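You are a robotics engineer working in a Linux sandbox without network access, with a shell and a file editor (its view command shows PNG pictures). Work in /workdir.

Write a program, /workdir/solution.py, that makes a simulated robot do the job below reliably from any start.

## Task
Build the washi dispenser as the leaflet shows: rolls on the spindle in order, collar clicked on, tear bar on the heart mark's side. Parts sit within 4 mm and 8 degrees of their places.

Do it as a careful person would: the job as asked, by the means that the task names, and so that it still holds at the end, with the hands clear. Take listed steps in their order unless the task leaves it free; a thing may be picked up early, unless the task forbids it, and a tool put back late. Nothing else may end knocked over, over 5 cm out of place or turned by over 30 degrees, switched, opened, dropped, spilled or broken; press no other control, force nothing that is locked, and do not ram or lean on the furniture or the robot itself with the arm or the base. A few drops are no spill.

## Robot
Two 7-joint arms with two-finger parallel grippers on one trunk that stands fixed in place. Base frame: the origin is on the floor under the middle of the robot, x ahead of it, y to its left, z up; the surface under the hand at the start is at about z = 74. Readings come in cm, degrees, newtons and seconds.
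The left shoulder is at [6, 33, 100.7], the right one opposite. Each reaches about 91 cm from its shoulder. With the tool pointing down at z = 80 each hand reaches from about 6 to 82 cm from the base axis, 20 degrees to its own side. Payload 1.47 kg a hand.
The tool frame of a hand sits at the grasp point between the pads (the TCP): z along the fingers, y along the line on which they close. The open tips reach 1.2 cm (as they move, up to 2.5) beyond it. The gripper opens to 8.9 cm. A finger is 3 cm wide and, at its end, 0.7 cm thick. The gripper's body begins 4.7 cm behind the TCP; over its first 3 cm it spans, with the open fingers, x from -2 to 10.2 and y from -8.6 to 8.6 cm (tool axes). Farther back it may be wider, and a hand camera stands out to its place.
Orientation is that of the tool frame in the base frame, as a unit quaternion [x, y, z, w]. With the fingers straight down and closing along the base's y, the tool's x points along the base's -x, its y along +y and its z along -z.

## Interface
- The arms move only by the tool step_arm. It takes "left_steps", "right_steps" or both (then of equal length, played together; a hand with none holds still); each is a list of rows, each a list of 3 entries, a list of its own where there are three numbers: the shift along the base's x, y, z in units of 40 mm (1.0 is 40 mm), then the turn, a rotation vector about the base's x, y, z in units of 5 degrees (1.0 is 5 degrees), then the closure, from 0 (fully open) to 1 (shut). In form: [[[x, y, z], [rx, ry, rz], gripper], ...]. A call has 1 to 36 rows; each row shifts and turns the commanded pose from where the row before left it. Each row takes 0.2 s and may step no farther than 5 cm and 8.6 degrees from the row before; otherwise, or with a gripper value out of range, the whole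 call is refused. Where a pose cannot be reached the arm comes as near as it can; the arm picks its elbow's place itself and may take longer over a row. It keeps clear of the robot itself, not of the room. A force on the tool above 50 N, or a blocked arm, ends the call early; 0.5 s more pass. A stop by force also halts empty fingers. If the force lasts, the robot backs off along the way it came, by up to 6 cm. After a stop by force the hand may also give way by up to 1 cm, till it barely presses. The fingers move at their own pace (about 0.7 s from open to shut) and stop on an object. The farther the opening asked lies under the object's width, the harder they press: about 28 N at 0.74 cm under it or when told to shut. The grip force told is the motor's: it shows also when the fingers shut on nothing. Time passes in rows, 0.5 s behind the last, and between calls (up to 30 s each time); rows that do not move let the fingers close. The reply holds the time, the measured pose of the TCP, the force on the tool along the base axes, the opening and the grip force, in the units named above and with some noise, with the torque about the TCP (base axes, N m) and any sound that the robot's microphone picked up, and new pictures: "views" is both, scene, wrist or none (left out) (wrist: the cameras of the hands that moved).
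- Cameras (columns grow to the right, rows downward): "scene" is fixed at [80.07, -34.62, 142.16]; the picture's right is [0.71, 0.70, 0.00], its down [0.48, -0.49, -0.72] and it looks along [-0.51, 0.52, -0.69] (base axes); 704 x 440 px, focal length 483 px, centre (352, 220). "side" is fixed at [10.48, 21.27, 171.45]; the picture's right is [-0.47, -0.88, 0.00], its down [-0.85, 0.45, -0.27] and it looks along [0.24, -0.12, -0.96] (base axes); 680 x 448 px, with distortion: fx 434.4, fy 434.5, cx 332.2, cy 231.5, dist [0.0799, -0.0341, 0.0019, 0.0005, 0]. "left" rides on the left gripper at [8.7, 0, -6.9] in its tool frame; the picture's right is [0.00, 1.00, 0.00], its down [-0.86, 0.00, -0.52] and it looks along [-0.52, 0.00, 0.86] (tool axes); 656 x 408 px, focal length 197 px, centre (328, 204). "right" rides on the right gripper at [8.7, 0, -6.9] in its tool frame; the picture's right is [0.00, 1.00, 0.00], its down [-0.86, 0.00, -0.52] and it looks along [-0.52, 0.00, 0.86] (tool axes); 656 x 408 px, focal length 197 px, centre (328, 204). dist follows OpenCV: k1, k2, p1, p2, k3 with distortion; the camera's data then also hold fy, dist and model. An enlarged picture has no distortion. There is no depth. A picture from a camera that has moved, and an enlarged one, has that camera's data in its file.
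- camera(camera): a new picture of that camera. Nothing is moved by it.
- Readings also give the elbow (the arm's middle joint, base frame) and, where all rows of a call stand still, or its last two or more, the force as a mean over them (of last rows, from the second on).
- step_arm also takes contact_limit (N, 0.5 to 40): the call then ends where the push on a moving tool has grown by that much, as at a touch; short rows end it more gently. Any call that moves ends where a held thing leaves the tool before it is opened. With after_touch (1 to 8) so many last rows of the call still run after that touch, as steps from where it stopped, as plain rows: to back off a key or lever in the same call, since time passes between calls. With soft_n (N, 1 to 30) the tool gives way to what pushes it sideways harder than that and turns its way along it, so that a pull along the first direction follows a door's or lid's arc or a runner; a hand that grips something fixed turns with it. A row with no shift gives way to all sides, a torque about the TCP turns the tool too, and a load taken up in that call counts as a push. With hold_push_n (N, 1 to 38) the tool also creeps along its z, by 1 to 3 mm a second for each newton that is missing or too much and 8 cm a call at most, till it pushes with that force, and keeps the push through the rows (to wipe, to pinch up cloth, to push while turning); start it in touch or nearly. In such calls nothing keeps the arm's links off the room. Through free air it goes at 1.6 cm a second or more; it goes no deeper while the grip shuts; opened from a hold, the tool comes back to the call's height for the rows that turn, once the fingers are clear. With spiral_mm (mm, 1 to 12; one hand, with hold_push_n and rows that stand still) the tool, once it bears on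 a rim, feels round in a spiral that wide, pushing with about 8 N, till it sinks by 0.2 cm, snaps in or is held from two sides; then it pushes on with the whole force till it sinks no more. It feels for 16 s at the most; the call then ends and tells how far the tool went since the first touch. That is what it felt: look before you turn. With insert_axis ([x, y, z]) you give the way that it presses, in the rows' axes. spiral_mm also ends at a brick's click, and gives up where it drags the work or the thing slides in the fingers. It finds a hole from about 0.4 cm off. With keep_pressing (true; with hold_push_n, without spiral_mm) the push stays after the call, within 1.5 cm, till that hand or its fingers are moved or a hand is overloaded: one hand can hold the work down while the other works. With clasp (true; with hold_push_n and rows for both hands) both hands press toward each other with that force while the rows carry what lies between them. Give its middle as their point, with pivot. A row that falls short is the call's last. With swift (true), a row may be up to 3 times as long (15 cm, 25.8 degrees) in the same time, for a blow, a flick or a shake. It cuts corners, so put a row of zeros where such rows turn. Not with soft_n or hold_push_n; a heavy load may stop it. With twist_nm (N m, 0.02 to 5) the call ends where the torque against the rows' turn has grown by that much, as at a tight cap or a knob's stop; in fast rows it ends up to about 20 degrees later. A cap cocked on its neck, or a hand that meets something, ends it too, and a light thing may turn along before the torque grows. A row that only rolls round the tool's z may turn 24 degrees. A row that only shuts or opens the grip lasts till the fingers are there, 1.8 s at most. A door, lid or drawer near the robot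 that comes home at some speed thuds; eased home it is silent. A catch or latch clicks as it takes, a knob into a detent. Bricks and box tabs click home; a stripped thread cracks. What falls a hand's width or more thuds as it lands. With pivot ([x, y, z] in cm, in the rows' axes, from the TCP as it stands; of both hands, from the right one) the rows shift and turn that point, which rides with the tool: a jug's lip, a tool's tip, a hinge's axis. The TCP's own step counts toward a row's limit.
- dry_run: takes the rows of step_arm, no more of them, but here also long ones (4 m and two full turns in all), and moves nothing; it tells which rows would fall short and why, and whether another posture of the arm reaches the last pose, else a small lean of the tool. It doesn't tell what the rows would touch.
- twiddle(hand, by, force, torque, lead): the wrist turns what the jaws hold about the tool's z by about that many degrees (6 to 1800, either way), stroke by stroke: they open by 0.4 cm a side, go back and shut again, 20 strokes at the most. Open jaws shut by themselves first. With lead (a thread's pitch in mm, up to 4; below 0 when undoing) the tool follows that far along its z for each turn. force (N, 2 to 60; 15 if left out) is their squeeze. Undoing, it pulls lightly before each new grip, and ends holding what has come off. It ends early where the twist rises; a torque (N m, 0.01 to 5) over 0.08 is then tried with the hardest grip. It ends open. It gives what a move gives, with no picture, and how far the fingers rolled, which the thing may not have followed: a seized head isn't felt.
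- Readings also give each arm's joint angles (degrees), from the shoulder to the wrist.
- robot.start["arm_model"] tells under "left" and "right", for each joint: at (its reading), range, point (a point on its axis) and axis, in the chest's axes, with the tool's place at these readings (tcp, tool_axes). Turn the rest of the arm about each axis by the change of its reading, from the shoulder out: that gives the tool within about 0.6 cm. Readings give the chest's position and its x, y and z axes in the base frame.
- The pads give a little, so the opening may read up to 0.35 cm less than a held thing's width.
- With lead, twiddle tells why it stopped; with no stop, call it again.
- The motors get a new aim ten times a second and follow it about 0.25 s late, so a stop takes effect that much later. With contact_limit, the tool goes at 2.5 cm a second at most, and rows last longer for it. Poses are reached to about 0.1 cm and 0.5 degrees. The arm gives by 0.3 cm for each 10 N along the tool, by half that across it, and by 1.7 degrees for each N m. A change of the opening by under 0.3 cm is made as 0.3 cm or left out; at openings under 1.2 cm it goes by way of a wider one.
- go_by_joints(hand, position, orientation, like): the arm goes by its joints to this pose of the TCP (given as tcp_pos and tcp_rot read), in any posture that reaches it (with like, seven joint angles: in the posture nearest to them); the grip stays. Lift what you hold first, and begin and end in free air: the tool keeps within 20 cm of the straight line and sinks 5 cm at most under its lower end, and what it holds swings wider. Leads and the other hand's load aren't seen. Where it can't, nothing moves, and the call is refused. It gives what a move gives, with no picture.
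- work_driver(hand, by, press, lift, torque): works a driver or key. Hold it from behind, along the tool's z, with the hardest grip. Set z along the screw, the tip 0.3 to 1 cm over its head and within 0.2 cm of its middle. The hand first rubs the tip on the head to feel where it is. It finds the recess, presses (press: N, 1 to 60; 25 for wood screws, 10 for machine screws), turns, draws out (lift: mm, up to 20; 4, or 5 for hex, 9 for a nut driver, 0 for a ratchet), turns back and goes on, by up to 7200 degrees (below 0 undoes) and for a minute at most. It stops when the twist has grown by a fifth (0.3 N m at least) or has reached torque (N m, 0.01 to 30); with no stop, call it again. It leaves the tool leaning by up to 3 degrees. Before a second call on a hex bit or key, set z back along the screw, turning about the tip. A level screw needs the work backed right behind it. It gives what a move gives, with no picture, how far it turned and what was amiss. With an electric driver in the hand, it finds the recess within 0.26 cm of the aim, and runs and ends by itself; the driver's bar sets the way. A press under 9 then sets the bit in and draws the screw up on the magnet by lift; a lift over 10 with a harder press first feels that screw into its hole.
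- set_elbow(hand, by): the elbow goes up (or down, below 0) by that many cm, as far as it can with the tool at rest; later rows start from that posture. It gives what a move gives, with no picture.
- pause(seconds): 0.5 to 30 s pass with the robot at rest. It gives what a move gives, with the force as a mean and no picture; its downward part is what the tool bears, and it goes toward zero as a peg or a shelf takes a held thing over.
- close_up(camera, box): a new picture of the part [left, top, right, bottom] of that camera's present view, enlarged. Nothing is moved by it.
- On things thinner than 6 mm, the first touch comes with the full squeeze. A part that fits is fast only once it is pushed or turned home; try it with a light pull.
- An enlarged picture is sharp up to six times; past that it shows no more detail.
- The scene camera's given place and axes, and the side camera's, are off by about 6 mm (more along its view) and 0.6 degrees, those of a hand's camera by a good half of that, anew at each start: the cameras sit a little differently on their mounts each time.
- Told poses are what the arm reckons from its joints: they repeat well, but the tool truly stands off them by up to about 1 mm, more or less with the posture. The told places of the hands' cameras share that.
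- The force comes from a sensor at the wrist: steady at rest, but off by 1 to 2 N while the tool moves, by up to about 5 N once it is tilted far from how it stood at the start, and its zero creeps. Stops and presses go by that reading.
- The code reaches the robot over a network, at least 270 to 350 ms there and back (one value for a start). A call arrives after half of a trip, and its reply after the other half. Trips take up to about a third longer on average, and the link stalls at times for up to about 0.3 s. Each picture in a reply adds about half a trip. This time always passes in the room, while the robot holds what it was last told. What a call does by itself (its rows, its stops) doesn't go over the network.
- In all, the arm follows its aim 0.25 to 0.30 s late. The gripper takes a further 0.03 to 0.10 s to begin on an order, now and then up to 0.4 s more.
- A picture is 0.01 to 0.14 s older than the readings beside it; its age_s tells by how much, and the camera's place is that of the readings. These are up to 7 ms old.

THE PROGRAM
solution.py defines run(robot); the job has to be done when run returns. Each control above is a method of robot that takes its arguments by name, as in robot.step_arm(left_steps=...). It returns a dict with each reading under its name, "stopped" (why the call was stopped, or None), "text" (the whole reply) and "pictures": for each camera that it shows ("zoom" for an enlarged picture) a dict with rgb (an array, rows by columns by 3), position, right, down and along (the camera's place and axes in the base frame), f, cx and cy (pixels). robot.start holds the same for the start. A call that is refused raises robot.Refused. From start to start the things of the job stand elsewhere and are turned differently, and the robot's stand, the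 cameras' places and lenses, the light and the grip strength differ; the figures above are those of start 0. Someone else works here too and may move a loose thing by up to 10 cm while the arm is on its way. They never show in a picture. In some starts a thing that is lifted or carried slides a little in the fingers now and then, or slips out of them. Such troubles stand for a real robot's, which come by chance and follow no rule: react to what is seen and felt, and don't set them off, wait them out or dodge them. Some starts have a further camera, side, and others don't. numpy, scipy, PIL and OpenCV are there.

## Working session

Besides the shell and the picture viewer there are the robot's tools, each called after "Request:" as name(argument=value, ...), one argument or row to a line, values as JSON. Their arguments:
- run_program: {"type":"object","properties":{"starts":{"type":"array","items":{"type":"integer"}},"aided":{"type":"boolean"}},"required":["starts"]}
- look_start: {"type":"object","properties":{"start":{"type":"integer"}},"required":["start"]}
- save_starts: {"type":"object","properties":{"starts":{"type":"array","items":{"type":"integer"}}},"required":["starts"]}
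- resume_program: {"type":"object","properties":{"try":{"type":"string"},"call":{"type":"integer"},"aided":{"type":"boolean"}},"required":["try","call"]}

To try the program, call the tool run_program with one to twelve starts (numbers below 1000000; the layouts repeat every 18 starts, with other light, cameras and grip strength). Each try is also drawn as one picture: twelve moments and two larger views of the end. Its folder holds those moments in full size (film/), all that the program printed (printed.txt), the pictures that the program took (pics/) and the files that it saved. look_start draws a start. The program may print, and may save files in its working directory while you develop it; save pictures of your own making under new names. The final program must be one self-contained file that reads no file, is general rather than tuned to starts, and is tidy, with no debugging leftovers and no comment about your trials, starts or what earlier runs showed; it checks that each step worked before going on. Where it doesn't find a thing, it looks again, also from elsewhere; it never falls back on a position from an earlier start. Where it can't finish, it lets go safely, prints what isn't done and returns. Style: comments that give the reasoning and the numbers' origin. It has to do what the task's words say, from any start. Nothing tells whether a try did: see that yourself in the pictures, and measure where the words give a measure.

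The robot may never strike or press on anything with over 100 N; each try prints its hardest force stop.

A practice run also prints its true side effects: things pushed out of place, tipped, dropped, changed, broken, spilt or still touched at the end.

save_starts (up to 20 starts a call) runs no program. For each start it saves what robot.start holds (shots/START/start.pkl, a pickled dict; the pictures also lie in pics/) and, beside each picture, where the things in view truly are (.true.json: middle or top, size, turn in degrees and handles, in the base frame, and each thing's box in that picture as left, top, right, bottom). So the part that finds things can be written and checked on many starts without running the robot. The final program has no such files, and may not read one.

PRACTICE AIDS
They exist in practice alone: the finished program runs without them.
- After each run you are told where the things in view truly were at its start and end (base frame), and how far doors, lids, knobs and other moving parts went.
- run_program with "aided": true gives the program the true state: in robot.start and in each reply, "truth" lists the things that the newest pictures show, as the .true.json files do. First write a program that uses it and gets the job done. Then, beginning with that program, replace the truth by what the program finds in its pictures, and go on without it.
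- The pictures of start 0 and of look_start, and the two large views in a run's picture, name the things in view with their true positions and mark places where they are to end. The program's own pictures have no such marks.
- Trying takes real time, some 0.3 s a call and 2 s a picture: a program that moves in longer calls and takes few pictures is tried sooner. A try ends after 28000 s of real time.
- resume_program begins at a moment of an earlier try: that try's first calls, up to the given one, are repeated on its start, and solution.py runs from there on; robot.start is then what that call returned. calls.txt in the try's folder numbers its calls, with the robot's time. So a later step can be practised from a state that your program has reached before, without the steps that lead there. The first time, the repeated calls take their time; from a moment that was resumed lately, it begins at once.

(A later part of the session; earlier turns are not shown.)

```bash
cd /workdir && cat src/40_arm.py src/45_kinds.py
```

```text
# ------------------------------------------------------------------ the arms

class Trouble(Exception):
    """A step went wrong in a way that another try, after a new look, may mend."""


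DOWN = np.diag([-1.0, 1.0, -1.0])      # fingers straight down, the camera on the robot's side
OPEN = 8.9                             # the gripper's full opening
CAMERA_AT = np.array([8.7, 0, -6.9])   # in the tool frame


def tip(width):
    """How far the fingertips reach beyond the TCP: they ride on 5.5 cm links (measured by touch)."""
    return np.sqrt(5.5 ** 2 - (width / 2 - 0.85) ** 2) - 2.98


@functools.lru_cache(None)
def fingers(width):
    """Pads with rounded corners, their backs and the linkage, as pictures of the hand show them."""
    shape, end, y = Shape(0.12), tip(width), width / 2
    pad = [(s * x, end - z) for s in (-1, 1) for x, z in ((1.2, 0), (1.5, 0.3), (1.5, 4))]
    linkage = [(y + 0.1, end - 4), (y + 1.4, end - 3.7), (5.3 + 0.42 * width, -3.8 - 0.33 * width),
               (4.9, -9), (min(y + 0.1, 3.3), -4.8)]
    for side in (-1, 1):
        shape.prism(pad, *sorted((side * y, side * (y + 0.7))), (0, 2, 1))
        shape.box((-0.9, 0.9), (side * y, side * (y + 1.35)), (end - 4.3, end - 0.8))
        shape.prism([(side * a, b) for a, b in linkage], -1.4, 1.4, (1, 2, 0))
    return shape


PALM = (Shape(0.3).prism([(-2.2, -4.7), (2.2, -4.7), (3.8, -15), (-3.8, -15)], -5, 5, (0, 2, 1))
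        .box((-5.5, -3), (-2, 2), (-12, -7.7)).box((-4.5, 4.5), (-5.3, 5.3), (-22, -15)))
CAMERA = (Shape(0.3).prism([(7.3, -7.5), (9.4, -6.1), (10.9, -8.5), (8.6, -9.9)], -1.5, 1.5, (0, 2, 1))
          .prism([(3.4, -11.4), (8, -8.3), (8.6, -9.4), (3.4, -12.8)], -0.6, 0.6, (0, 2, 1)))
LINK_R = 6.5    # no link of the arm is thicker


def hand_at(T, width):
    return [(fingers(round(float(np.clip(width, 0, OPEN)), 1)), T), (PALM, T), (CAMERA, T)]


class Kinematics:
    """The arm's joints after robot.start["arm_model"]; angles in radians in here."""

    def __init__(self, model, chest):
        self.zero = np.radians(model["at"])
        self.low, self.high = np.radians(model["range"]).T
        self.points = carry(chest, model["point"])
        self.axes = unit(np.array(model["axis"]) @ chest[:3, :3].T)
        self.tool = chest @ pose(model["tcp"], Rotation.from_matrix(np.transpose(model["tool_axes"])).as_matrix())

    def forward(self, q):
        """The tool's pose, and each joint's point and axis."""
        R, t, points, axes = np.eye(3), np.zeros(3), [], []
        for point, axis, own in zip(self.points, self.axes,
                                    Rotation.from_rotvec(self.axes * (q - self.zero)[:, None]).as_matrix()):
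            points.append(R @ point + t)
            axes.append(R @ axis)
            R = R @ own
            t = points[-1] - R @ point
        return pose(t, R) @ self.tool, np.array(points), np.array(axes)

    def links(self, q):
        """Points along the upper arm, the forearm and the wrist."""
        points = self.forward(q)[1][[1, 3, 5, 6]]
        return np.vstack([np.linspace(a, b, n) for a, b, n in zip(points, points[1:], (5, 8, 3))])

    def solve(self, T, q, tidy):
        """Joints near q for the pose T, and how nimble the arm is there; tidy keeps the elbow upright."""
        for _ in range(40):
            now, points, axes = self.forward(q)
            # A radian counts as 20 cm, about the hand's length.
            error = np.r_[T[:3, 3] - now[:3, 3], 20 * np.radians(rotvec(T[:3, :3] @ now[:3, :3].T))]
            J = np.vstack([np.cross(axes, now[:3, 3] - points).T, 20 * axes.T])
            back = J.T @ np.linalg.inv(J @ J.T + 0.3 * np.eye(6))
            spare = np.linalg.svd(J)[2][-1]
            step = back @ error - tidy * spare * (spare @ (q * [0, 0, 0.9, 0, 0.1, 0, 0]))
            q = q + step * min(1, 0.5 / max(np.abs(step).max(), 1e-9))
            if np.abs(step).max() < 0.003:
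                break
        if tidy:
            q = (q + np.pi) % (2 * np.pi) - np.pi
        margin = np.minimum(q - self.low, self.high - q).min()
        if np.linalg.norm(error) > 0.15 or margin < np.radians(9 if tidy else 4):
            return None, 0
        return q, np.linalg.svd(J)[1][-1]

    def posture(self, T, also=()):
        """Joints for T from which straight moves to the other poses are easy, and that posture's cost."""
        wrist = T[:3, 3] - 20 * T[:3, 2] - self.points[0]
        if np.linalg.norm(wrist) > 74:      # beyond the stretched arm
            return None, np.inf
        for twist in (0, 80, -80):
            seed = np.radians([heading(wrist) * self.axes[0, 2], 0, 0, 110, twist, 60, 0])
            q, nimble = self.solve(T, seed, 1)
            for other in also:
                if q is not None:
                    there, nimble_there = self.solve(other, q, 0)
                    nimble = min(nimble, nimble_there if there is not None and np.abs(there - q).max() < 0.8 else 0)
            if q is not None and nimble > 3 and abs(q[2]) < 1 and abs(q[4]) < 2.3:
                return q, 8 / nimble + 0.3 * abs(q[4]) + 0.2 * max(0, abs(q[6]) - 2)
        return None, np.inf


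class Arm:
    """One arm: its readings, what it holds, and the moves that the job is made of."""

    def __init__(self, robot, side):
        self.robot, self.side = robot, side
        start = robot.start
        self.kin = Kinematics(start["arm_model"][side], pose(start["chest position"], np.transpose(start["chest axes"])))
        self.mount = np.eye(4)                  # the camera's true pose in its told one
        self.load = self.hold = None            # the held part, and its pose in the tool frame
        self.closure = 0.0
        self.read(start)
        self.aim, self.home = self.tool, self.joints
        picture = start["pictures"][side]
        self.lens = picture["f"], np.array([picture["cx"], picture["cy"]]), np.array(picture["rgb"].shape[1::-1])
        self.camera = inv(self.tool) @ View(picture, self.mount).told
        # At rest the hand hangs high and well to its own side, out of the other one's way.
        self.rest = self.kin.posture(pose(self.kin.points[0] * (1, 1.25, 1) + (22, 0, 8), turn(180 * Z) @ DOWN))[0]

    def read(self, reply):
        self.reply = reply
        self.tool = pose(reply[self.side + "_tcp_pos"], Rotation.from_quat(reply[self.side + "_tcp_rot"]).as_matrix())
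        self.joints = np.radians(reply[self.side + "_joint angles"])
        self.width = reply[self.side + "_gripper_width"]
        if self.load:
            self.load.pose = self.tool @ self.hold
            if not self.grips(self.load_width):
                part, self.load, self.aim = self.load, None, self.tool
                part.lose()
                raise Trouble(f"the {part.name} has left the fingers")

    def grips(self, width):
        """Whether the fingers press on something this wide. Their pads give by up to 0.35 cm."""
        return self.reply[self.side + "_gripper_force"] > 1 and max(width - 0.45, width / 2) < self.width < width + 0.25

    def heard(self, sound):
        return sound in str(self.reply.get("heard"))

    def take(self, part, hold):
        self.load, self.hold, self.load_width = part, hold, self.width
        part.pose = self.tool @ hold

    def shapes(self, T=None, width=None):
        """The hand with its load, as it stands or as it would at T."""
        T = self.tool if T is None else T
        return hand_at(T, width or self.width) + ([(self.load.shape, T @ self.hold)] if self.load else [])

    def rows(self, rows, **options):
        self.read(self.robot.step_arm(**{self.side + "_steps": rows}, **options))
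        if self.reply["stopped"]:
            self.aim = self.tool
        return not self.reply["stopped"]

    def still(self, count):
        return [[[0, 0, 0], [0, 0, 0], self.closure]] * count

    def line(self, T, pace=1.5, **options):
        """Go straight to T at pace cm a row; tells whether the move ran to its end."""
        shift, twist = T[:3, 3] - self.aim[:3, 3], rotvec(T[:3, :3] @ self.aim[:3, :3].T)
        count = int(max(np.linalg.norm(shift) / pace, np.linalg.norm(twist) / 4)) + 1
        rows = [[(shift / count / 4).tolist(), (twist / count / 5).tolist(), self.closure]] * count
        self.aim = T
        return all(self.rows(rows[k:k + 36], **options) for k in range(0, count, 36))

    def move(self, T, pace=1.5, **options):
        """A straight move that has to arrive."""
        arrived = self.line(T, pace, **options)
        distance, off = apart(self.tool, T)
        if not arrived or distance > 0.5 or off > 3:
            self.aim = self.tool
            raise Trouble(f"the {self.side} hand was stopped {distance:.1f} cm short")

    def swing_to(self, q, splits=2):
        """Go by the joints; a move that the robot refuses is tried in halves, and at last as a straight one."""
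        T = self.kin.forward(q)[0]
        try:
            reply = self.robot.go_by_joints(hand=self.side, position=T[:3, 3].tolist(), like=np.degrees(q).tolist(),
                                            orientation=Rotation.from_matrix(T[:3, :3]).as_quat().tolist())
        except self.robot.Refused:
            if not splits:
                return self.move(T, 1)
            self.swing_to((self.joints + q) / 2, splits - 1)
            return self.swing_to(q, splits - 1)
        self.read(reply)
        self.aim = self.tool
        if apart(self.tool, T)[0] > 1:
            raise Trouble(f"the {self.side} arm was stopped on its way")

    def ask(self, width):
        """Set the opening for the next rows."""
        self.closure = float(np.clip(1 - width / OPEN, 0, 1))

    def open_to(self, width):
        self.ask(width)
        self.rows(self.still(2))

    def vantage(self, target, azimuth, elevation, distance, aim):
        """The tool's pose that shows the target aim degrees above the picture's middle, clear of the fingers."""
        eye = target + distance * turn(azimuth * Z) @ turn(-elevation * Y) @ X
        tilt = 90 - elevation + aim - angle(self.camera[:3, 2], Z)
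        R = turn((azimuth + 180) * Z) @ turn(-tilt * Y) @ DOWN
        return pose(eye - R @ self.camera[:3, 3], R)

    def frame_round(self, points):
        """The box of the camera's picture that holds the points; it is sharp up to six times enlarged."""
        f, centre, size = self.lens
        q = carry(inv(self.tool @ self.camera @ self.mount), points)
        pixels = (f * q[:, :2] / np.maximum(q[:, 2:], 1) + centre).clip(0, size)
        share = np.clip((np.ptp(pixels, axis=0) / size).max(), 1 / 6, 1)
        corner = ((pixels.min(0) + pixels.max(0) - share * size) / 2).clip(0, size * (1 - share))
        return [int(round(v)) for v in np.r_[corner, corner + share * size]]


# ------------------------------------------------------------------ how parts lie and are held

class Grasp:
    """A way to hold a part: the tool's pose in the part's frame, with a cost that ranks it.

    The pads close along y on a point of the part. The fingers point along -z, leaning by pitch about y.
    They go so far that their lowest corner is reach beyond that point, measured along beyond.
    The opening asked lies squeeze under the width; a centimetre gives the full grip.
    """

    def __init__(self, cost, width, point, pitch, reach, beyond=-Z, turned=False, squeeze=1.0):
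        self.cost, self.width, self.squeeze = cost, width, squeeze
        R = turn(pitch * Y) @ turn(180 * turned * Z) @ DOWN
        corners = np.array([(side * x, 0, tip(width) - z) for side in (-1, 1) for x, z in ((1.2, 0), (1.5, 0.3))])
        # The point lies on the pads' middle line, shifted toward the corner that goes farthest.
        middle = np.array([np.clip(3 * beyond @ R[:, 0], -0.6, 0.6), 0, 0])
        back = (((corners - middle) @ R.T @ beyond).max() - reach) / (beyond @ R[:, 2])
        self.tool = pose(point - R @ (middle + back * Z), R)


class Kind:
    """What the search and the planner need to know of a kind of part."""

    def __init__(self, shape, stances, grasps, round_=False, turns=(np.eye(3),), sure=0.55):
        self.shape, self.stances, self.round, self.sure = shape, stances, round_, sure
        self.turns = [pose(R=R) for R in turns]         # the turns that leave it as it is, but for spins
        self.spins = [pose(R=turn(a * Z)) for a in range(0, 360, 15 if round_ else 360)]
        self.grasps = [grasp for grasp in grasps
                       if gap(hand_at(grasp.tool, grasp.width + 0.4), [(shape, np.eye(4))]) > 0.1]

    def fit(self, shape, T, shift, tilt):
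        """A fit from the guess T; a round part's spin can't be seen and stays as it is."""
        return Fit(shape, T, [shift] * 3 + [tilt, tilt, 0.01 if self.round else tilt], T[:3, :3])

    def nearest(self, now, place):
        """Of the poses that amount to place, the one that takes the least turning from now."""
        options = [place @ S for S in self.turns]
        if self.round:
            options = [pose(T[:3, 3], swing(now[:3, 2], T[:3, 2]) @ now[:3, :3]) for T in options]
        return min(options, key=lambda T: apart(now, T)[1])


def stances(height, lean, headings=(0,), floors=(BOARD_Z,)):
    return [pose((floor + height) * Z, turn(a * Z) @ turn(lean)) for floor in floors for a in headings]


FLOORS, UPRIGHT = (TABLE_Z, BOARD_Z), 0 * Z


def disc(shape, radius, height, squeeze):
    """A roll or the collar: flat, tipped over the board's edge or on its rim. The tips stay 0.3 cm short of
    its lower face, which keeps them off the board and off the roll below."""
    lying = (stances(height / 2, UPRIGHT, floors=FLOORS) + stances(0.5, 26 * Y, range(0, 360, 45))
             + stances(radius - 0.4, 90 * Y, range(0, 180, 15)))
    grasps = [Grasp(abs(pitch) / 6, 2 * radius, 0 * Z, pitch, height / 2 - 0.3, squeeze=squeeze)
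              for pitch in (0, 20, -20, 45, -45)]
    return Kind(shape, lying, grasps, True, (np.eye(3), turn(180 * X)), 0.62)


def rod_grasps(cost, radius, stations, pitches, reach):
    """Grasps across a round thing, from beside it or nearly end on, with the camera on either side."""
    return [Grasp(cost + abs(station - stations[0]) / 5 + ((pitch - 45) / 25) ** 2, 2 * radius, station * Z, pitch,
                  *((reach, -X) if pitch > 30 else (0.8, -Z)), turned)
            for station in stations for pitch in pitches for turned in (False, True)]


# The full grip flattens a roll by 0.4 cm, and it has only 0.1 cm of play on the barrel. Asked for 0.35 cm
# under its width, the fingers press with about 6 N and flatten it by about that play.
ROLLS, COLLARS = disc(ROLL, ROLL_R, ROLL_H, 0.35), disc(COLLAR, COLLAR_R, COLLAR_H, 1.0)

# A lying spindle rests on its flange and its barrel's end, 3 degrees off level.
SPINDLES = Kind(SPINDLE, stances(1.4, 93 * Y, range(0, 360, 5)) + stances(PIN_END, UPRIGHT, floors=FLOORS),
                rod_grasps(0, BARREL_R, (0.5, 2.3, -1.5), (0, 20, 35, 45, 55, 70), 1.0)
                + rod_grasps(1.5, PIN_R, (5.6, 6.0), (0, 20, 35, 45, 55, 70), 0.6), True, sure=0.45)

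# On the loaded spindle the rolls have play along the barrel, so only their common outline is relied on.
LOADED = SPINDLE.joined(Shape().rod(ROLL_R, FLANGE_TOP + 0.1, BARREL_END - 0.1), np.eye(4))
LOADED = LOADED.joined(COLLAR, pose((BARREL_END + COLLAR_H / 2) * Z))
LOADEDS = Kind(LOADED, stances(ROLL_R - 0.4, 90 * Y, range(0, 360, 5)),
               rod_grasps(0, ROLL_R, (0, -1.2, 1.2), (35, 45, 55, 65, 85), 1.4), True, sure=0.42)

CHEEKS = Kind(CHEEK, stances(-0.2, 90 * X, range(0, 360, 8)) + stances(-0.2, -90 * X, range(0, 360, 8)),
              [Grasp(abs(pitch) / 20, CHEEK_T, 3 * Z, pitch, 0.8, turned=turned)
               for pitch in (0, 20, -20) for turned in (False, True)], sure=0.45)

BARS = Kind(BAR, stances(-0.35, 90 * X, range(0, 180, 4)),
            [Grasp(abs(pitch) / 20, BAR_T, 0 * Z, pitch, 0.5) for pitch in (0, 20, -20)],
            turns=(np.eye(3), turn(180 * X), turn(180 * Y), turn(180 * Z)), sure=0.45)
```

```bash
cd /workdir && cat src/50_place.py src/60_survey.py
```

```text
# ------------------------------------------------------------------ the workplace

class Thing:
    """Something on the table. Its pose is None while it is not known, and once it is built into another."""

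    def __init__(self, name, shape, T=None):
        self.name, self.shape, self.pose = name, shape, T


class Part(Thing):
    def __init__(self, name, kind):
        super().__init__(name, kind.shape)
        self.kind = kind
        self.last = None        # where it was last known to be
        self.places = []        # where it stands if it is in a holder, or on its way into a joint

    def lose(self):
        if self.pose is not None:
            self.last, self.pose = self.pose, None


# The robot's own platform and the pole on it, as the scene camera shows them.
PLINTH = Shape(2).box((-15, 17), (-55, 55), (60, 75)).box((-8, 9), (-5, 5), (75, 150))

# The room that loose parts can take up before they are found: the spindle is 13 cm long and may stand.
UNSEEN = Shape(20).box((15, 85), (-60, 60), (TABLE_Z, TABLE_Z + 14.5))


class Workplace:
    """The two arms among the things on the table: where they can go and what they can see."""

    def __init__(self, robot):
        self.robot = robot
        self.arms = [Arm(robot, "left"), Arm(robot, "right")]
        self.things = [Thing("table", TABLE, np.eye(4)), Thing("plinth", PLINTH, np.eye(4))]

    def other(self, arm):
        return self.arms[arm is self.arms[0]]

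    def scenery(self, *without):
        """All that is known to stand about, as (shape, pose), but for what the hands hold."""
        without += tuple(arm.load for arm in self.arms)
        return [(thing.shape, thing.pose) for thing in self.things if thing.pose is not None and thing not in without]

    def room(self, arm, q, scenery, other_q, width=None):
        """How far the arm at the joints q, with its load, is from the scenery and from the other arm."""
        other = self.other(arm)
        shapes, links = arm.shapes(arm.kin.forward(q)[0], width), arm.kin.links(q)
        scenery, others = scenery + other.shapes(other.kin.forward(other_q)[0]), other.kin.links(other_q)
        return min(gap(shapes, scenery), np.linalg.norm(links[:, None] - others, axis=2).min() - 2 * LINK_R,
                   *(shape.distance(carry(inv(T), others)).min() - LINK_R for shape, T in shapes),
                   *(shape.distance(carry(inv(T), links)).min() - LINK_R for shape, T in scenery))

    def route(self, arm, goal, scenery):
        """Joint waypoints to the goal: straight there if that is clear, else over raised points."""
        @functools.lru_cache(None)
        def room(*q):
            return self.room(arm, np.array(q), scenery, self.other(arm).joints)

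        def raised(q, height, aside=0 * X):
            T = arm.kin.forward(q)[0]
            return arm.kin.solve(shifted(T, max(height - T[2, 3], 0) * Z + aside), q, 0)[0]

        def clear(a, b, margin):
            ends = min(room(*a), room(*b))
            least = min(margin, ends - 0.1 * abs(ends) - 0.01)
            return all(room(*q) > least for q in np.linspace(a, b, 2 + int(np.abs(b - a).max() / 0.04)))

        if room(*goal) < 0.2:
            return None
        ways = [[goal]]
        for height in (90, 96, 103, 112):
            up, over = raised(arm.joints, height), raised(goal, height)
            ways += [[up, goal], [over, goal], [up, over, goal]]
        ways.append([up, arm.rest, over, goal])
        for azimuth in range(0, 360, 45):
            aside = raised(arm.joints, arm.tool[2, 3] + 5, 12 * turn(azimuth * Z) @ X)
            ways += [[aside, goal], [aside, over, goal]]
        # A way keeps 2 cm from everything, for the models' errors, unless its ends are tighter or none does.
        for margin, way in itertools.product((2.0, 1.0, 0.4), ways):
            if (all(q is not None and room(*q) > 0.2 for q in way)
                    and all(clear(a, b, margin) for a, b in zip([arm.joints] + way, way))):
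                return way
        return None

    def rise(self, arm):
        """Straight up, till the hand is above anything that may lie about unseen."""
        lowest = min(carry(T, shape.wire)[:, 2].min() for shape, T in arm.shapes())
        if gap(arm.shapes(), [(UNSEEN, np.eye(4))]) < 0.5:
            arm.line(shifted(arm.tool, (UNSEEN.wire[:, 2].max() + 2 - lowest) * Z))
            arm.aim = arm.tool

    def travel(self, arm, goal, unseen=False, insist=True):
        """Take the arm to these joints; the other arm is sent to rest if it is in the way."""
        if unseen:
            self.rise(arm)
        scenery = self.scenery() + [(UNSEEN, np.eye(4))] * unseen
        way = self.route(arm, goal, scenery)
        if way is None and insist:
            self.travel(self.other(arm), self.other(arm).rest, unseen, False)
            way = self.route(arm, goal, scenery)
        if way is None:
            raise Trouble(f"there is no clear way for the {arm.side} arm")
        for q in way:
            if np.abs(q - arm.joints).max() > 0.01:
                arm.swing_to(q)

    def screens(self, arm):
        """What of the two hands can stand in the way of this hand's camera."""
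        return hand_at(arm.tool, arm.width)[:2] + hand_at(self.other(arm).tool, self.other(arm).width)

    def look(self, arm, points, margin=0.0):
        """A close-up of the points, and of that much round them, by that hand's camera."""
        points = (np.asarray(points)[:, None] + margin * np.vstack([np.eye(3), -np.eye(3)])).reshape(-1, 3)
        reply = self.robot.close_up(camera=arm.side, box=arm.frame_round(points))
        return View(reply["pictures"]["zoom"], arm.mount, self.screens(arm))

    def look_from_above(self, arms, target, azimuths, elevation, distance):
        """Bring the arm that gets there most easily to a view of the target from one of these azimuths."""
        scenery = self.scenery() + [(UNSEEN, np.eye(4))]

        def candidate(arm, azimuth, aim):
            yield abs(aim - 15) / 50
            q, cost = arm.kin.posture(arm.vantage(target, azimuth, elevation, distance, aim))
            yield cost
            yield 0.2 * np.abs(q - arm.joints).max() if self.room(arm, q, scenery, self.other(arm).rest) > 2 else np.inf
            return arm, q

        free = [arm for arm in arms if not arm.load]
        best = cheapest(candidate(*case) for case in itertools.product(free, azimuths, (15, 28, 2)))
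        if best is None:
            return None
        arm, other = best[0], self.other(best[0])
        if np.linalg.norm(other.tool[:2, 3] - target[:2]) < 28:
            self.travel(other, other.rest, unseen=True)
        self.travel(*best, unseen=True)
        return arm


def block(centre, half):
    """The corners of an upright box."""
    return centre + np.array(list(itertools.product((-1, 1), repeat=3))) * half


def level(T, z):
    return pose((T[0, 3], T[1, 3], z), turn(heading(T[:3, 0]) * Z))


# ------------------------------------------------------------------ finding the kit

BASES = Kind(BASE, stances(BASE_H, UPRIGHT, range(0, 180, 4)), [], turns=(np.eye(3), turn(180 * Z)), sure=0.6)

# Where the camera goes to look for parts, on the board: its middle, then round it for what was hidden or strayed.
LOOKOUTS = [(2, -2), (8, 18), (8, -20), (-14, -14), (-14, 16), (22, 0), (0, -36), (0, 36)]


class Survey(Workplace):
    """The workplace with the kit in it."""

    def __init__(self, robot):
        super().__init__(robot)
        self.board, self.stand, self.leaflet = Thing("board", BOARD), Thing("stand", STAND), Thing("leaflet", LEAFLET)
        self.fixtures = [Thing("fixture", shape) for shape in HOLDERS + NEIGHBOURS]
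        self.base, self.spindle = Part("base", BASES), Part("spindle", SPINDLES)
        self.rolls = [Part(f"{colour} roll", ROLLS) for colour in ROLL_COLOURS]
        self.collar, self.bar = Part("collar", COLLARS), Part("tear bar", BARS)
        self.cheeks = [Part(f"{which} cheek", CHEEKS) for which in ("first", "second")]
        # The parts that are on their own, those first that are surest to be told from all else.
        self.parts = [self.base, *self.cheeks, self.bar, *self.rolls, self.collar, self.spindle]
        self.things += [self.board, self.stand, self.leaflet, *self.fixtures, *self.parts]

    def find_board(self):
        """Roughly, from the pictures given at the start, or else from new ones."""
        def views():
            for arm in self.arms[::-1]:
                yield View(self.robot.start["pictures"][arm.side], arm.mount, self.screens(arm))
            for y in (0, -20, 20):
                arm = self.look_from_above(self.arms, np.array([42, y, BOARD_Z]), range(0, 360, 45), 80, 45)
                if arm:
                    yield View(self.robot.camera(camera=arm.side)["pictures"][arm.side], arm.mount, self.screens(arm))

        for view in views():
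            board, base = (best_fit([Fit(shape, T, [1, 1, 0.5, 0.5, 0.5, 4])
                                     for _, T in propose(view, shape, lying, (22, 72, -30, 30), 4, step)], [view])
                           for shape, lying, step in ((BOARD, stances(0, UPRIGHT, range(0, 360, 4)), 1.2),
                                                      (BASE, BASES.stances, 0.7)))
            if board.score > 0.55 and base.score > BASES.sure:
                self.set_board(board.pose)
                self.base.pose = level(base.pose, BOARD_Z + BASE_H)
                # The leaflet stands some way behind the board and about square to it.
                leaflet = best_fit([Fit(LEAFLET, board.pose @ pose((x, 0, -1), turn(a * Z)), [2, 4, 0.1, 0.1, 0.1, 4])
                                    for x in (19, 23) for a in (-9, 0, 9)], [view])
                self.leaflet.pose = (level(leaflet.pose, TABLE_Z) if leaflet.score > 0.5
                                     else self.board.pose @ pose((19, 0, -1)))
                return
        raise Trouble("the kit's board and base are not to be seen")

    def set_board(self, T):
        for thing in [self.board] + self.fixtures:
            thing.pose = level(T, BOARD_Z)
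        self.stand.pose = self.board.pose @ STAND_ON_BOARD
        for part, holder in zip(self.cheeks + [self.bar], RACK_SLOTS + [BAR_REST]):
            part.places = [self.board.pose @ holder]

    def calibrate(self, arm):
        """Find how the camera sits on the hand: only the true mount puts the base in one place from all sides."""
        views, matches = [], []
        for azimuth, elevation in ((0, 75), (75, 60), (150, 70), (-150, 60), (-75, 70)):
            if self.look_from_above([arm], self.base.pose[:3, 3], (azimuth, azimuth - 20, azimuth + 20), elevation, 28):
                view = self.look(arm, carry(self.base.pose, BASE.wire), 1.3)
                fit = Fit(BASE, self.base.pose, [0.8, 0.8, 0.6, 0.7, 0.7, 1.5]).settle([view])
                if fit.score > BASES.sure:
                    views.append(view)
                    matches += fit.matches
        if len(views) < 3:
            raise Trouble(f"the {arm.side} camera saw too little of the base")
        # The doubts: the base lies level on the board; told poses are good to 0.4 mm and mounts to 5 mm.
        fit = Fit(BASE, self.base.pose, [1, 1, 0.1, 0.1, 0.1, 3])
        fit.matches = matches
        arm.mount = arm.mount @ adjust([fit], views, [0.04] * 3 + [0.05] * 3, 0.5)
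        self.base.pose = level(fit.pose, BOARD_Z + BASE_H)

    def measure_board(self):
        """Again, now with calibrated cameras."""
        arm = self.look_from_above(self.arms, carry(self.board.pose, (*LOOKOUTS[0], 0)), range(0, 360, 45), 85, 42)
        if arm:
            view = self.look(arm, carry(self.board.pose, block((4, 0, 0), (24, 30, 0))))
            board = Fit(BOARD, self.board.pose, [0.6, 0.6, 0.3, 0.3, 0.3, 1]).settle([view], self.scenery(self.board, self.stand, *self.fixtures))
            if board.score > 0.5:
                self.set_board(board.pose)
            leaflet = Fit(LEAFLET, self.leaflet.pose, [0.8, 0.8, 0.1, 0.1, 0.1, 1.5]).settle([view])
            if leaflet.score > 0.5:
                self.leaflet.pose = level(leaflet.pose, TABLE_Z)

    def find_heart(self):
        """Turn the base's frame so that the heart, a red mark amid one long side, is on its -x side."""
        for elevation in (50, 50, 65, 65):
            side = carry(self.base.pose, [(-5.2, y, z) for y in span(-2, 2, 0.1) for z in span(-1.7, -0.3, 0.1)])
            azimuths = heading(-self.base.pose[:3, 0]) + np.array([0, -25, 25, -45, 45])
            arm = self.look_from_above(self.arms, side.mean(0), azimuths, elevation, 28)
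            if arm:
                view = self.look(arm, side, 3)
                colours = view.colours(side[view.shows(side, self.screens_of(self.base))]) + 1
                redness = np.log(colours[:, 0] / colours[:, 1])
                if len(colours) and (redness > np.median(redness) + 0.3).sum() > 15:
                    return
            self.base.pose = self.base.pose @ BASES.turns[1]
        raise Trouble("the heart mark is not to be seen")

    def screens_of(self, *parts):
        """The things that can hide these parts. What they rest on, and room that is only kept free, can't."""
        return self.scenery(*parts, self.board, *self.things[:2], *self.fixtures[len(HOLDERS):])

    def examine(self, arm, part, guess, shift=0.4, tilt=8):
        """Take a close look where the part may be; returns its fit and the view."""
        view = self.look(arm, carry(guess, part.shape.wire), 1.5)
        guesses = [guess]
        if part.kind in (ROLLS, COLLARS):
            # A disc's face looks much the same when it is tipped as far the other way from the line of sight.
            sight = unit(view.eye - guess[:3, 3])
            face = 0.7 * np.sign(guess[:3, 2] @ sight) * guess[:3, 2]
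            flip = swing(face, 2 * (face @ sight) * sight - face)
            guesses.append(pose(guess[:3, 3] + face - flip @ face, flip @ guess[:3, :3]))
        else:
            tilt /= 2
        return best_fit([part.kind.fit(part.shape, T, shift, tilt) for T in guesses], [view], self.screens_of(part)), view

    def grounded(self, part, T, eye):
        """One picture tells depth poorly, so slide the part along the line of sight till it rests on something."""
        ray = unit(T[:3, 3] - eye)
        holders = {CHEEKS: RACK_SLOTS, BARS: [BAR_REST]}.get(part.kind, [])
        for holder in holders + [STAND_ON_BOARD @ ON_STAND] * (part is self.spindle):
            holder = self.board.pose @ holder
            distance, off = apart(T, part.kind.nearest(T, holder))
            if distance < 2 and off < 20:
                return shifted(T, ray * (holder[2, 3] - T[2, 3]) / ray[2])
        floors = [(TABLE, np.eye(4)), (BOARD, self.board.pose)]
        if part is not self.base and self.base.pose is not None:
            if (np.abs(carry(inv(self.base.pose), T[:3, 3])[:2]) < BASE.wire.max(0)[:2]).all():
                floors.append((BASE, self.base.pose))
        for step in span(-1, 1, 0.02):
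            points = carry(shifted(T, step * ray), part.shape.wire)
            if min(shape.distance(carry(inv(F), points)).min() for shape, F in floors) < 0:
                return shifted(T, step * ray)
        return T

    def identify(self, arm, part, guess):
        """If a part of this kind is at the guess, note where. Where shapes are alike, colour decides."""
        if part is self.base:
            guess = BASES.nearest(part.last, guess)
        fit, view = self.examine(arm, part, guess)
        if fit.score < part.kind.sure:
            return False
        T = fit.pose
        if part.kind is ROLLS:
            part = self.rolls[roll_colour(view, T)]
        if part.kind is LOADEDS and end_brightness(view, T, -3.2) < end_brightness(view, T, 3):
            T = T @ pose(R=turn(180 * X))       # the pink roll is next to the flange, the black one to the collar
        twins = [twin.pose for twin in self.parts if twin.kind is part.kind and twin.pose is not None]
        if part not in self.missing() or any(apart(T, twin)[0] < 1 for twin in twins):
            return False
        part.pose = level(T, BOARD_Z + BASE_H) if part is self.base else self.grounded(part, T, view.eye)
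        return True

    def missing(self):
        return [part for part in self.parts if part.pose is None]

    def proposals(self, kind, tiles):
        known = self.scenery(self.board, *self.things[:2])
        found = [item for view, (x, y, _) in tiles for item in
                 propose(view, kind.shape, kind.stances, (x - 12, x + 12, y - 16, y + 16), 6, known=known)]
        return distinct(found, 2)

    def search(self, wanted):
        """Look for the parts whose places aren't known, from more lookouts till the wanted ones are found."""
        for lookout in LOOKOUTS:
            centre = carry(self.board.pose, (*lookout, 0))
            arm = self.look_from_above(self.arms, centre, range(0, 360, 45), 85, 42)
            if not arm:
                continue
            for part in self.missing():
                for guess in [part.last] + part.places:
                    if part.pose is None and guess is not None:
                        self.identify(arm, part, guess)
            tiles = []
            for kind in dict.fromkeys(part.kind for part in self.missing()):
                if not tiles:
                    spots = [centre + (x, y, 0) for x in (-12, 12) for y in (-16, 16)]
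                    tiles = [(self.look(arm, block(spot, (14, 18, 0))), spot) for spot in spots]
                misses = 0
                for score, guess in self.proposals(kind, tiles):
                    sought = [part for part in self.missing() if part.kind is kind]
                    if not sought or misses > 2 or score < 0.15:
                        break
                    misses += not self.identify(arm, sought[0], guess)
            if not set(wanted) & set(self.missing()):
                return
        raise Trouble("not found: " + ", ".join(part.name for part in self.missing()))

    def survey(self):
        self.find_board()
        for arm in self.arms:
            self.calibrate(arm)
        self.measure_board()
        self.search([])


def end_brightness(view, T, station):
    """How bright the roll at this station of the loaded spindle is, on the side that faces the camera."""
    toward = unit(carry(inv(T), view.eye) * (1, 1, 0))
    points = [turn(a * Z) @ toward * ROLL_R + (station + z) * Z for a in range(-40, 41, 5) for z in (-0.3, 0, 0.3)]
    return np.median(view.colours(carry(T, points)))


def roll_colour(view, T):
    """Which roll this is: the colour of its face beside that of its white core, so the light cancels out."""
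    face = np.sign(T[:3, 2] @ (view.eye - T[:3, 3])) * ROLL_H / 2
    t = np.linspace(0, 2 * np.pi, 60)
    core, tape = (carry(T, np.c_[r * np.cos(t), r * np.sin(t), face + 0 * t]) for r in (1.625, 1.9))
    seen = view.shows(core) & view.shows(tape)
    colour = np.median(view.colours(tape[seen]) / (view.colours(core[seen]) + 1), axis=0) if seen.any() else np.ones(3)
    return int(np.linalg.norm(np.log(np.array(list(ROLL_COLOURS.values())) / (colour + 0.01)), axis=1).argmin())
```

```bash
cd /workdir && cat src/70_job.py
```

```text
# ------------------------------------------------------------------ planning

class Joint:
    """Where a part goes: its place in a host, into which it is lowered from straight above.

    It first meets the host at mouth above its place and is measured at hover above it. It may be let go
    up to slide above its place, and is pressed home with push newtons.
    """

    def __init__(self, part, host, place, mouth, hover, slide=0.0, push=8.0):
        self.part, self.host, self.place = part, host, place
        self.mouth, self.hover, self.slide, self.push = mouth, hover, slide, push

    @property
    def pose(self):
        return self.host.pose @ self.place

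    def error(self):
        """How far the part is beside its place, above it, and turned from it."""
        goal = self.part.kind.nearest(self.part.pose, self.pose)
        off = self.part.pose[:3, 3] - goal[:3, 3]
        return np.hypot(off[0], off[1]), off[2], apart(self.part.pose, goal)[1]

    def made(self):
        """The task allows 4 mm and 8 degrees. A roll that hangs on the barrel is pushed down by what follows."""
        beside, above, turned = self.error()
        return beside < 0.33 and turned < 6 and -0.4 < above < (self.mouth - 1.2 if self.part.kind is ROLLS else 0.33)


def crowding(shapes, scenery):
    """A cost for coming near things: none from 1.5 cm on, and out of the question under 1 mm."""
    gaps = np.array([gap(shapes, [thing], 1.5) for thing in scenery])
    return np.inf if gaps.min() < 0.1 else (0.4 / gaps - 0.4 / 1.5).sum()


def backed(T, by):
    return T @ pose(-by * Z)


def loosened(width):
    """The opening that lets a part go. Under 1.2 cm the gripper would first open wider of itself."""
    return max(width + 0.8, 1.3)


class Planner(Survey):
    """Chooses hands, grasps and viewpoints."""

    def __init__(self, robot):
        super().__init__(robot)
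        self.tried = []         # hands and tool poses used in the present step, so that another try differs

    def staleness(self, arm, T):
        return sum(arm is who and apart(T, there)[0] < 3 and apart(T, there)[1] < 25 for who, there in self.tried)

    def plan_place(self, arm, joint, hold, width, joints=None):
        """The best way to bring a part that is held like this to its place: (cost, joints, tool pose, height)."""
        part, scenery = joint.part, self.scenery(joint.part)

        def candidate(spin):
            seat = joint.pose @ spin @ inv(hold)
            yield np.inf if seat[2, 2] > -0.3 else 0
            # The first rolls are let go above their places: the spindle's pin would meet the palm.
            for height in span(0, joint.slide, 0.3):
                T = shifted(seat, height * Z)
                if gap(hand_at(T, width)[1:], scenery) > 0.45:
                    break
            costs = height / 4 + self.staleness(arm, T)
            costs += crowding(hand_at(T, loosened(width)) + hand_at(backed(T, 3), loosened(width)), scenery)
            yield costs
            q, cost = arm.kin.posture(shifted(seat, joint.hover * Z), (T, backed(T, 5)))
            yield cost
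            yield 0 if joints is None else 0.2 * np.abs(q - joints).max()
            yield 0 if self.room(arm, q, scenery, self.other(arm).rest, width) > 0.5 else np.inf
            return costs + cost, q, T, height

        return cheapest(candidate(spin) for spin in part.kind.spins) or (np.inf, None, None, None)

    def plan_pick(self, joint):
        """The best way to take a part up such that it can be built in: (arm, joints, grasp, turn, opening)."""
        part, scenery = joint.part, self.scenery(joint.part)

        @functools.lru_cache(None)
        def placing(arm, grasp):
            return self.plan_place(arm, joint, inv(grasp.tool), grasp.width)

        @functools.lru_cache(None)
        def tightness(grasp, k):
            T = part.pose @ turns[k] @ grasp.tool
            return min((crowding(hand_at(T, grasp.width) + hand_at(T, opening) + hand_at(backed(T, 2.5), opening), scenery)
                        + 1.2 / (opening - grasp.width), opening)
                       for opening in (grasp.width + 1.8, loosened(grasp.width)))

        def candidate(arm, grasp, k):
            T = part.pose @ turns[k] @ grasp.tool
            yield grasp.cost + (1 + T[2, 2] if T[2, 2] < -0.3 else np.inf)
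            yield self.staleness(arm, T)
            cost, opening = tightness(grasp, k)
            yield cost
            q, cost = arm.kin.posture(backed(T, 6), (T, shifted(T, 6 * Z)))
            yield cost
            yield 0 if self.room(arm, q, self.scenery(), self.other(arm).rest, OPEN) > 0.6 else np.inf
            cost, there = placing(arm, grasp)[:2]
            yield cost
            yield 0.1 * np.abs(there - q).max()
            return arm, q, grasp, turns[k], opening

        turns = [flip @ spin for flip in part.kind.turns for spin in part.kind.spins]
        best = cheapest(candidate(*case) for case in itertools.product(self.arms, part.kind.grasps, range(len(turns))))
        if best is None:
            raise Trouble(f"there is no way to take the {part.name}")
        return best

    def post_observer(self, arm, joint, tools):
        """Bring the other hand's camera to where it sees the joint across this hand's line of sight."""
        observer, part = self.other(arm), joint.part
        held = tools[0] @ arm.hold
        target = (carry(held, part.shape.middle) + joint.pose[:3, 3]) / 2
        own = heading(carry(tools[0], CAMERA_AT) - target)
        scenery, holder = self.scenery(), [shape for T in tools for shape in arm.shapes(T)]
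        screens = self.screens_of() + arm.shapes(tools[0])

        def candidate(azimuth, elevation, distance, aim):
            yield 2 * (1 - abs(np.sin(np.radians(azimuth - own)))) + elevation / 40 + distance / 20 + abs(aim) / 50
            T = observer.vantage(target, azimuth, elevation, distance, aim)
            eye, hand = carry(T, CAMERA_AT), hand_at(T, OPEN)
            for shape, at in ((part.shape, held), (joint.host.shape, joint.host.pose)):
                points = carry(at, shape.outline(carry(inv(at), eye))[::4, :3])
                seen = in_sight(points, eye, [screen for screen in screens if screen[0] is not shape] + hand[:1])
                yield 3 * (1 - seen.mean())
            yield 0 if gap(hand, scenery + holder) > 2.5 else np.inf
            q, cost = observer.kin.posture(T)
            yield cost
            yield 0.2 * np.abs(q - observer.joints).max() if self.room(observer, q, scenery, arm.joints) > 2 else np.inf
            yield 0 if self.route(observer, q, scenery) else np.inf
            return q

        q = cheapest(candidate(*case) for case in itertools.product(range(0, 360, 20), (25, 40, 55), (25, 33), (0, 14)))
        if q is None:
            return []
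        self.travel(observer, q, insist=False)
        return [observer]


# ------------------------------------------------------------------ the job

SEEN = 0.35     # the score from which a shape counts as seen where it was expected


class Job(Planner):
    def __init__(self, robot):
        super().__init__(robot)
        self.taken_at = None    # the joints and the tool's pose of the last pick
        self.built = []         # the joints made

    # -------------------------------------------------- measuring a joint

    def picture(self, arm, joint):
        near = carry(joint.host.pose, joint.host.shape.wire)
        near = near[np.linalg.norm(near - joint.pose[:3, 3], axis=1) < 11]
        return self.look(arm, np.vstack([near, carry(joint.part.pose, joint.part.shape.wire)]), 0.8)

    def part_fit(self, part, wide=1.0):
        for arm in self.arms:
            if arm.load is part:
                # A roll takes up about half of what the fingers close beyond its width, the pads the rest.
                shape = ROLL.squeezed(0.5 - arm.width / (4 * ROLL_R)) if part.kind is ROLLS else part.shape
                # Between the pads a part can slide and pivot, but only in their plane.
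                return Fit(shape, part.pose, [0.4 * wide, 0.1, 0.4 * wide, 1, 4 * wide, 1], arm.tool[:3, :3],
                           carry(arm.tool, (tip(arm.width) - 0.8) * Z))
        return part.kind.fit(part.shape, part.pose, 0.25 * wide, 2 * wide)

    def sight(self, joint, views, wide=1.0):
        """Measure the part and its host against each other, from the same pictures; returns both fits."""
        part, host = joint.part, joint.host
        # The spindle can wobble in the stand; the other hosts lie level.
        turns = [1.5, 1.5, 0.01] if host is self.spindle else [0.3, 0.3, wide]

        def fits():
            return [self.part_fit(part, wide), Fit(host.shape, host.pose, [0.25 * wide, 0.25 * wide, 0.15] + turns)]

        screens = [self.screens_of(part), self.screens_of(part, host) + [(part.shape, part.pose)]]
        both = fits()
        for view in views:
            for fit, alone, hiding in zip(both, fits(), screens):
                if alone.settle([view], hiding).score > SEEN:
                    fit.matches += alone.matches
        for slack in (2.5, 1.6, 1.3):
            # The two arms' told poses disagree by a millimetre or two.
            adjust(both, views[1:], [0.15] * 3 + [0.25] * 3)
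            screens[1][-1] = part.shape, both[0].pose
            for fit, hiding in zip(both, screens):
                fit.match(views, hiding, slack)
        return both

    def confirm(self, joint, views):
        """Whether the pictures show the part in its place."""
        part, host = self.sight(joint, views)
        if min(part.score, host.score) < SEEN:
            return False
        joint.part.pose, joint.host.pose = part.pose, host.pose
        return joint.made()

    def look_round(self, joint, azimuth):
        """Pictures of a joint from two sides."""
        views = []
        for side in (azimuth, azimuth + 90):
            arm = self.look_from_above(self.arms, joint.pose[:3, 3], side + np.array([0, 20, -20, 180]), 50, 29)
            if arm:
                views.append(self.picture(arm, joint))
        return views

    # -------------------------------------------------- handling

    def pick(self, joint):
        """Take the part up. It is looked at again from just above, in case it has been moved."""
        part = joint.part
        for _ in range(3):
            arm, q, grasp, turned, opening = self.plan_pick(joint)
            before = part.pose = part.pose @ turned
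            if arm.width < OPEN - 0.5:
                arm.open_to(OPEN)
            self.travel(arm, q)
            fit, view = self.examine(arm, part, before)
            self.tried.append((arm, before @ grasp.tool))
            if fit.score < part.kind.sure or (part.kind is ROLLS and self.rolls[roll_colour(view, fit.pose)] is not part):
                raise Trouble(f"the {part.name} is no longer where it was")
            part.pose = self.grounded(part, fit.pose, view.eye)
            T = part.pose @ grasp.tool
            if apart(before, part.pose)[0] < 1.5 and crowding(hand_at(T, opening), self.scenery(part)) < np.inf:
                break
        else:
            raise Trouble(f"the fingers have no room at the {part.name}")
        self.taken_at = q, T
        arm.ask(opening)
        arm.move(backed(T, 4), 0.5, contact_limit=6)
        arm.move(T, 0.5, contact_limit=6)
        arm.open_to(grasp.width - grasp.squeeze)
        if not arm.grips(grasp.width):
            raise Trouble(f"the fingers closed to {arm.width:.1f} cm on the {part.name}")
        # Closing has drawn the part to the middle between the pads.
        hold = inv(arm.tool) @ part.pose
        arm.take(part, shifted(hold, (inv(grasp.tool) - hold)[1, 3] * Y))
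        arm.move(shifted(arm.tool, 2.5 * Z), 0.4, contact_limit=15)
        arm.move(shifted(arm.aim, 4 * Z))
        return arm

    def bring(self, arm, joint):
        """Carry the held part over its place and measure both there.

        Returns the tool's pose for letting go, the part's height then, and the hands whose cameras look on.
        """
        part, misses = joint.part, 0
        for _ in range(5):
            cost, q, T, height = self.plan_place(arm, joint, arm.hold, arm.width, arm.joints)
            if q is None:
                self.put_back(arm)
                raise Trouble(f"the {part.name} can't be built in as it was held")
            self.travel(arm, q)
            eyes = [arm] + self.post_observer(arm, joint, (arm.tool, T, backed(T, 5)))
            held, host = self.sight(joint, [self.picture(eye, joint) for eye in eyes], 1 + misses)
            if held.score > SEEN:
                arm.take(part, inv(arm.tool) @ held.pose)
            if min(held.score, host.score) < SEEN:
                self.tried.append((arm, T))
                misses += 1
                if misses < 3:
                    continue
                if host.score < SEEN and joint.host in self.parts:
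                    joint.host.lose()
                elif held.score < SEEN:
                    self.put_back(arm)
                break
            joint.host.pose = host.pose
            goal = shifted(part.kind.nearest(part.pose, joint.pose) @ inv(arm.hold), height * Z)
            distance, turning = apart(goal, T)
            if distance < 0.6 and turning < 4:
                return goal, height, eyes
        raise Trouble(f"the {part.name} and its place can't be made out")

    def lower(self, arm, joint, goal, height):
        """Down into the joint, feeling for contact; tells whether the part went in."""
        part, bias = joint.part, np.zeros(3)
        mouth = shifted(goal, (joint.mouth - height) * Z)
        for above in (0.9, 0.3):
            # The arm settles up to 1 mm off its aim, but much the same all the way down: aim off by that.
            T = shifted(mouth, above * Z)
            if not arm.line(shifted(T, bias), 0.5, contact_limit=4):
                return False
            bias += (T - arm.tool)[:3, 3] * (1, 1, 0)
        if part.kind is ROLLS:
            # So light a grip may slip before it feels the barrel's rim, so look whether the roll has passed it.
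            arm.line(shifted(mouth, bias - 0.9 * Z), 0.12, contact_limit=4)
            fit = self.part_fit(part).settle([self.look(arm, carry(part.pose, ROLL.wire), 1)], self.screens_of())
            if fit.score < SEEN or fit.pose[2, 3] > joint.pose[2, 3] + joint.mouth - 0.55:
                return False
            arm.line(shifted(goal, bias - 0.1 * Z), 0.3, contact_limit=5)
            return True
        # The arm gives by up to 0.06 cm a newton, so the aim lies that much below the seat.
        arm.line(shifted(goal, bias - 0.08 * joint.push * Z), 0.2, contact_limit=joint.push)
        return arm.tool[2, 3] - goal[2, 3] < 0.25

    def let_go(self, arm):
        arm.load = None
        arm.open_to(loosened(arm.width))
        arm.move(backed(arm.tool, 5), 0.5, contact_limit=10)
        arm.open_to(OPEN)

    def put_back(self, arm):
        """Set the held part down where it was taken from."""
        part, (q, T) = arm.load, self.taken_at
        self.travel(arm, q)
        arm.line(shifted(T, 3.5 * Z), 0.5, contact_limit=4)
        arm.line(T, 0.2, contact_limit=4)
        self.let_go(arm)
        part.lose()

    # -------------------------------------------------- the steps

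    def insert(self, joint):
        part = joint.part
        arm = next((arm for arm in self.arms if arm.load is part), None) or self.pick(joint)
        for _ in range(3):
            goal, height, eyes = self.bring(arm, joint)
            seat = part.kind.nearest(part.pose, joint.pose)
            part.places = [shifted(seat, above * Z) for above in span(0, joint.mouth + 0.4, 1.3)]
            if self.lower(arm, joint, goal, height):
                break
            self.tried.append((arm, goal))
            arm.move(shifted(goal, (joint.hover - height) * Z), 0.6)
        else:
            raise Trouble(f"the {part.name} doesn't go in")
        self.let_go(arm)
        part.pose = seat
        if not self.confirm(joint, [self.picture(eye, joint) for eye in eyes]):
            raise Trouble(f"the {part.name} isn't seen in its place")

    def build_in(self, joint):
        part, host = joint.part, joint.host
        if part.pose is None or host.pose is None:
            self.search([part, host])
        # After a mishap the part may be in its place all the same.
        beside, above, _ = joint.error()
        near = beside < 1 and above < joint.mouth and not any(arm.load for arm in self.arms)
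        if not (near and self.confirm(joint, self.look_round(joint, 45 * len(self.tried)))):
            self.insert(joint)
        if host is not self.stand:
            # From here on the two are one thing.
            host.shape = host.shape.joined(part.shape, joint.place)
            self.built.append(joint)
            self.parts.remove(part)
            part.pose = None

    def click_collar(self):
        """Press on the collar with both fingertips, astride the pin: in the pads it would slip before it snaps."""
        width = 1.7
        top = Joint(self.collar, self.spindle, pose((BARREL_END + COLLAR_H + 0.6) * Z), 0, 3.5)
        hold = inv(pose(tip(width) * Z, DOWN))
        plans = {arm: self.plan_place(arm, top, hold, width, arm.joints) for arm in self.arms}
        arm = min(plans, key=lambda arm: plans[arm][0] + apart(arm.tool, top.pose)[0] / 10)
        _, q, T, _ = plans[arm]
        if q is None:
            raise Trouble("the collar can't be reached")
        self.tried.append((arm, T))
        self.travel(arm, q)
        arm.open_to(width)
        arm.move(T, 0.5, contact_limit=5)
        arm.line(shifted(T, -1.2 * Z), 0.15, contact_limit=4)
        snapped = False
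        for push in (25, 30, 36):       # push fits take up to 30 N
            arm.rows(arm.still(8), hold_push_n=push)
            snapped = arm.heard("snap")
            if snapped:
                break
        arm.line(shifted(arm.aim, 6.5 * Z), 0.5)
        arm.aim = arm.tool
        if not snapped or arm.heard("pop"):
            raise Trouble("the collar hasn't clicked on")
        arm.open_to(OPEN)
        self.spindle.kind, self.spindle.shape, self.spindle.places = LOADEDS, LOADED, []

    def check_dispenser(self):
        """With the hands away: is each part that was set into the base still in its place?"""
        joints = [joint for joint in self.built if joint.host is self.base]
        whole, place, astray = self.base.shape, self.base.pose, []
        joints[2].part.pose = joints[2].pose
        views = self.look_round(joints[2], 135 + 30 * len(self.tried))
        self.tried.append((None, np.eye(4)))
        joints[2].part.pose = None
        for joint in joints:
            # Each part is measured against all the rest.
            self.base.shape = functools.reduce(lambda shape, other: shape.joined(other.part.shape, other.place),
                                               [other for other in joints if other is not joint], BASE)
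            joint.part.pose = joint.pose
            if not self.confirm(joint, [copy.copy(view) for view in views]):
                astray.append(joint.part.name)
            joint.part.pose, self.base.shape, self.base.pose = None, whole, place
        if astray:
            raise Trouble("not seen in place: " + ", ".join(astray))

    def steps(self):
        """The leaflet's steps in their order, each with its name."""
        def step(name, *joint, **options):
            return name, functools.partial(self.build_in, Joint(*joint, **options))

        spindle, base = self.spindle, self.base
        steps = [("find the kit", self.survey), step("stand the spindle up", spindle, self.stand, ON_STAND, 1.35, 3.3)]
        for k, roll in enumerate(self.rolls):
            seat = FLANGE_TOP + (k + 0.5) * ROLL_H
            steps.append(step(f"thread the {roll.name}", roll, spindle, pose(seat * Z), BARREL_END + ROLL_H / 2 - seat,
                              PIN_END + 2.6 - seat, slide=max(1.5 - seat, 0)))
        return steps + [
            step("set the collar on", self.collar, spindle, pose((BARREL_END + COLLAR_H / 2) * Z), PIN_END - BARREL_END, 5),
            ("click the collar home", self.click_collar),
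            ("find the heart mark", self.find_heart),
            step("set the first cheek in", self.cheeks[0], base, pose(-SLOT_Y * Y), TAB, 3.3, push=12),
            step("set the second cheek in", self.cheeks[1], base, pose(SLOT_Y * Y), TAB, 3.3, push=12),
            # As on the leaflet's plan: with the heart in front, the flange is on the left.
            step("lay the spindle in the notches", spindle, base, pose((NOTCH_X, 0, NOTCH_Z + PIN_R), turn(90 * X)), 3.2, 4.8),
            step("set the tear bar in", self.bar, base, pose((SLIT_X, 0, SLIT_Z + BAR_H / 2), turn(90 * Z)),
                 SLIT_TOP - SLIT_Z, 3.1, push=10),
            ("check the dispenser", self.check_dispenser)]

    # -------------------------------------------------- when a step goes wrong

    def withdraw(self):
        """Take the hands away from whatever they are near, the way they came."""
        for arm in self.arms:
            if gap(arm.shapes(), self.scenery()) < 2:
                part = arm.load
                if part and not arm.line(shifted(arm.tool, 5 * Z), 0.5, contact_limit=15):
                    arm.load = None
                    part.lose()
                if not arm.load:
                    arm.open_to(loosened(arm.width))
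                    arm.line(backed(arm.tool, 5), 0.5, contact_limit=10)
            self.rise(arm)

    def recover(self):
        """Anything loose may have been moved, so all of it is looked for anew."""
        self.withdraw()
        if self.board.pose is not None:
            stood = self.spindle.pose is not None and apart(self.spindle.pose, self.stand.pose @ ON_STAND)[0] < 1
            kept = [self.base] + [self.spindle] * int(stood and self.spindle.shape is not SPINDLE) + [arm.load for arm in self.arms]
            for part in self.parts:
                if part not in kept:
                    part.lose()
            if self.missing():
                self.search([])

    def insist(self, action):
        """Try a step till it works, six times at most."""
        self.tried = []
        for attempt in range(6):
            try:
                if attempt:
                    self.recover()
                action()
                return True
            except Trouble as trouble:
                print(trouble)
        return False

    def clear_hands(self):
        self.withdraw()
        for arm in self.arms:
            if arm.load:
                self.put_back(arm)
        for arm in self.arms:
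            self.travel(arm, arm.rest, unseen=True)
        for arm in self.arms:
            self.travel(arm, arm.home, unseen=True)


def run(robot):
    job = Job(robot)
    steps = job.steps()
    while steps and job.insist(steps[0][1]):
        del steps[0]
    for _ in range(3):
        try:
            job.clear_hands()
            break
        except Trouble as trouble:
            print(trouble)
    print("Not done: " + "; ".join(name for name, _ in steps) if steps else "The dispenser is built.")
```

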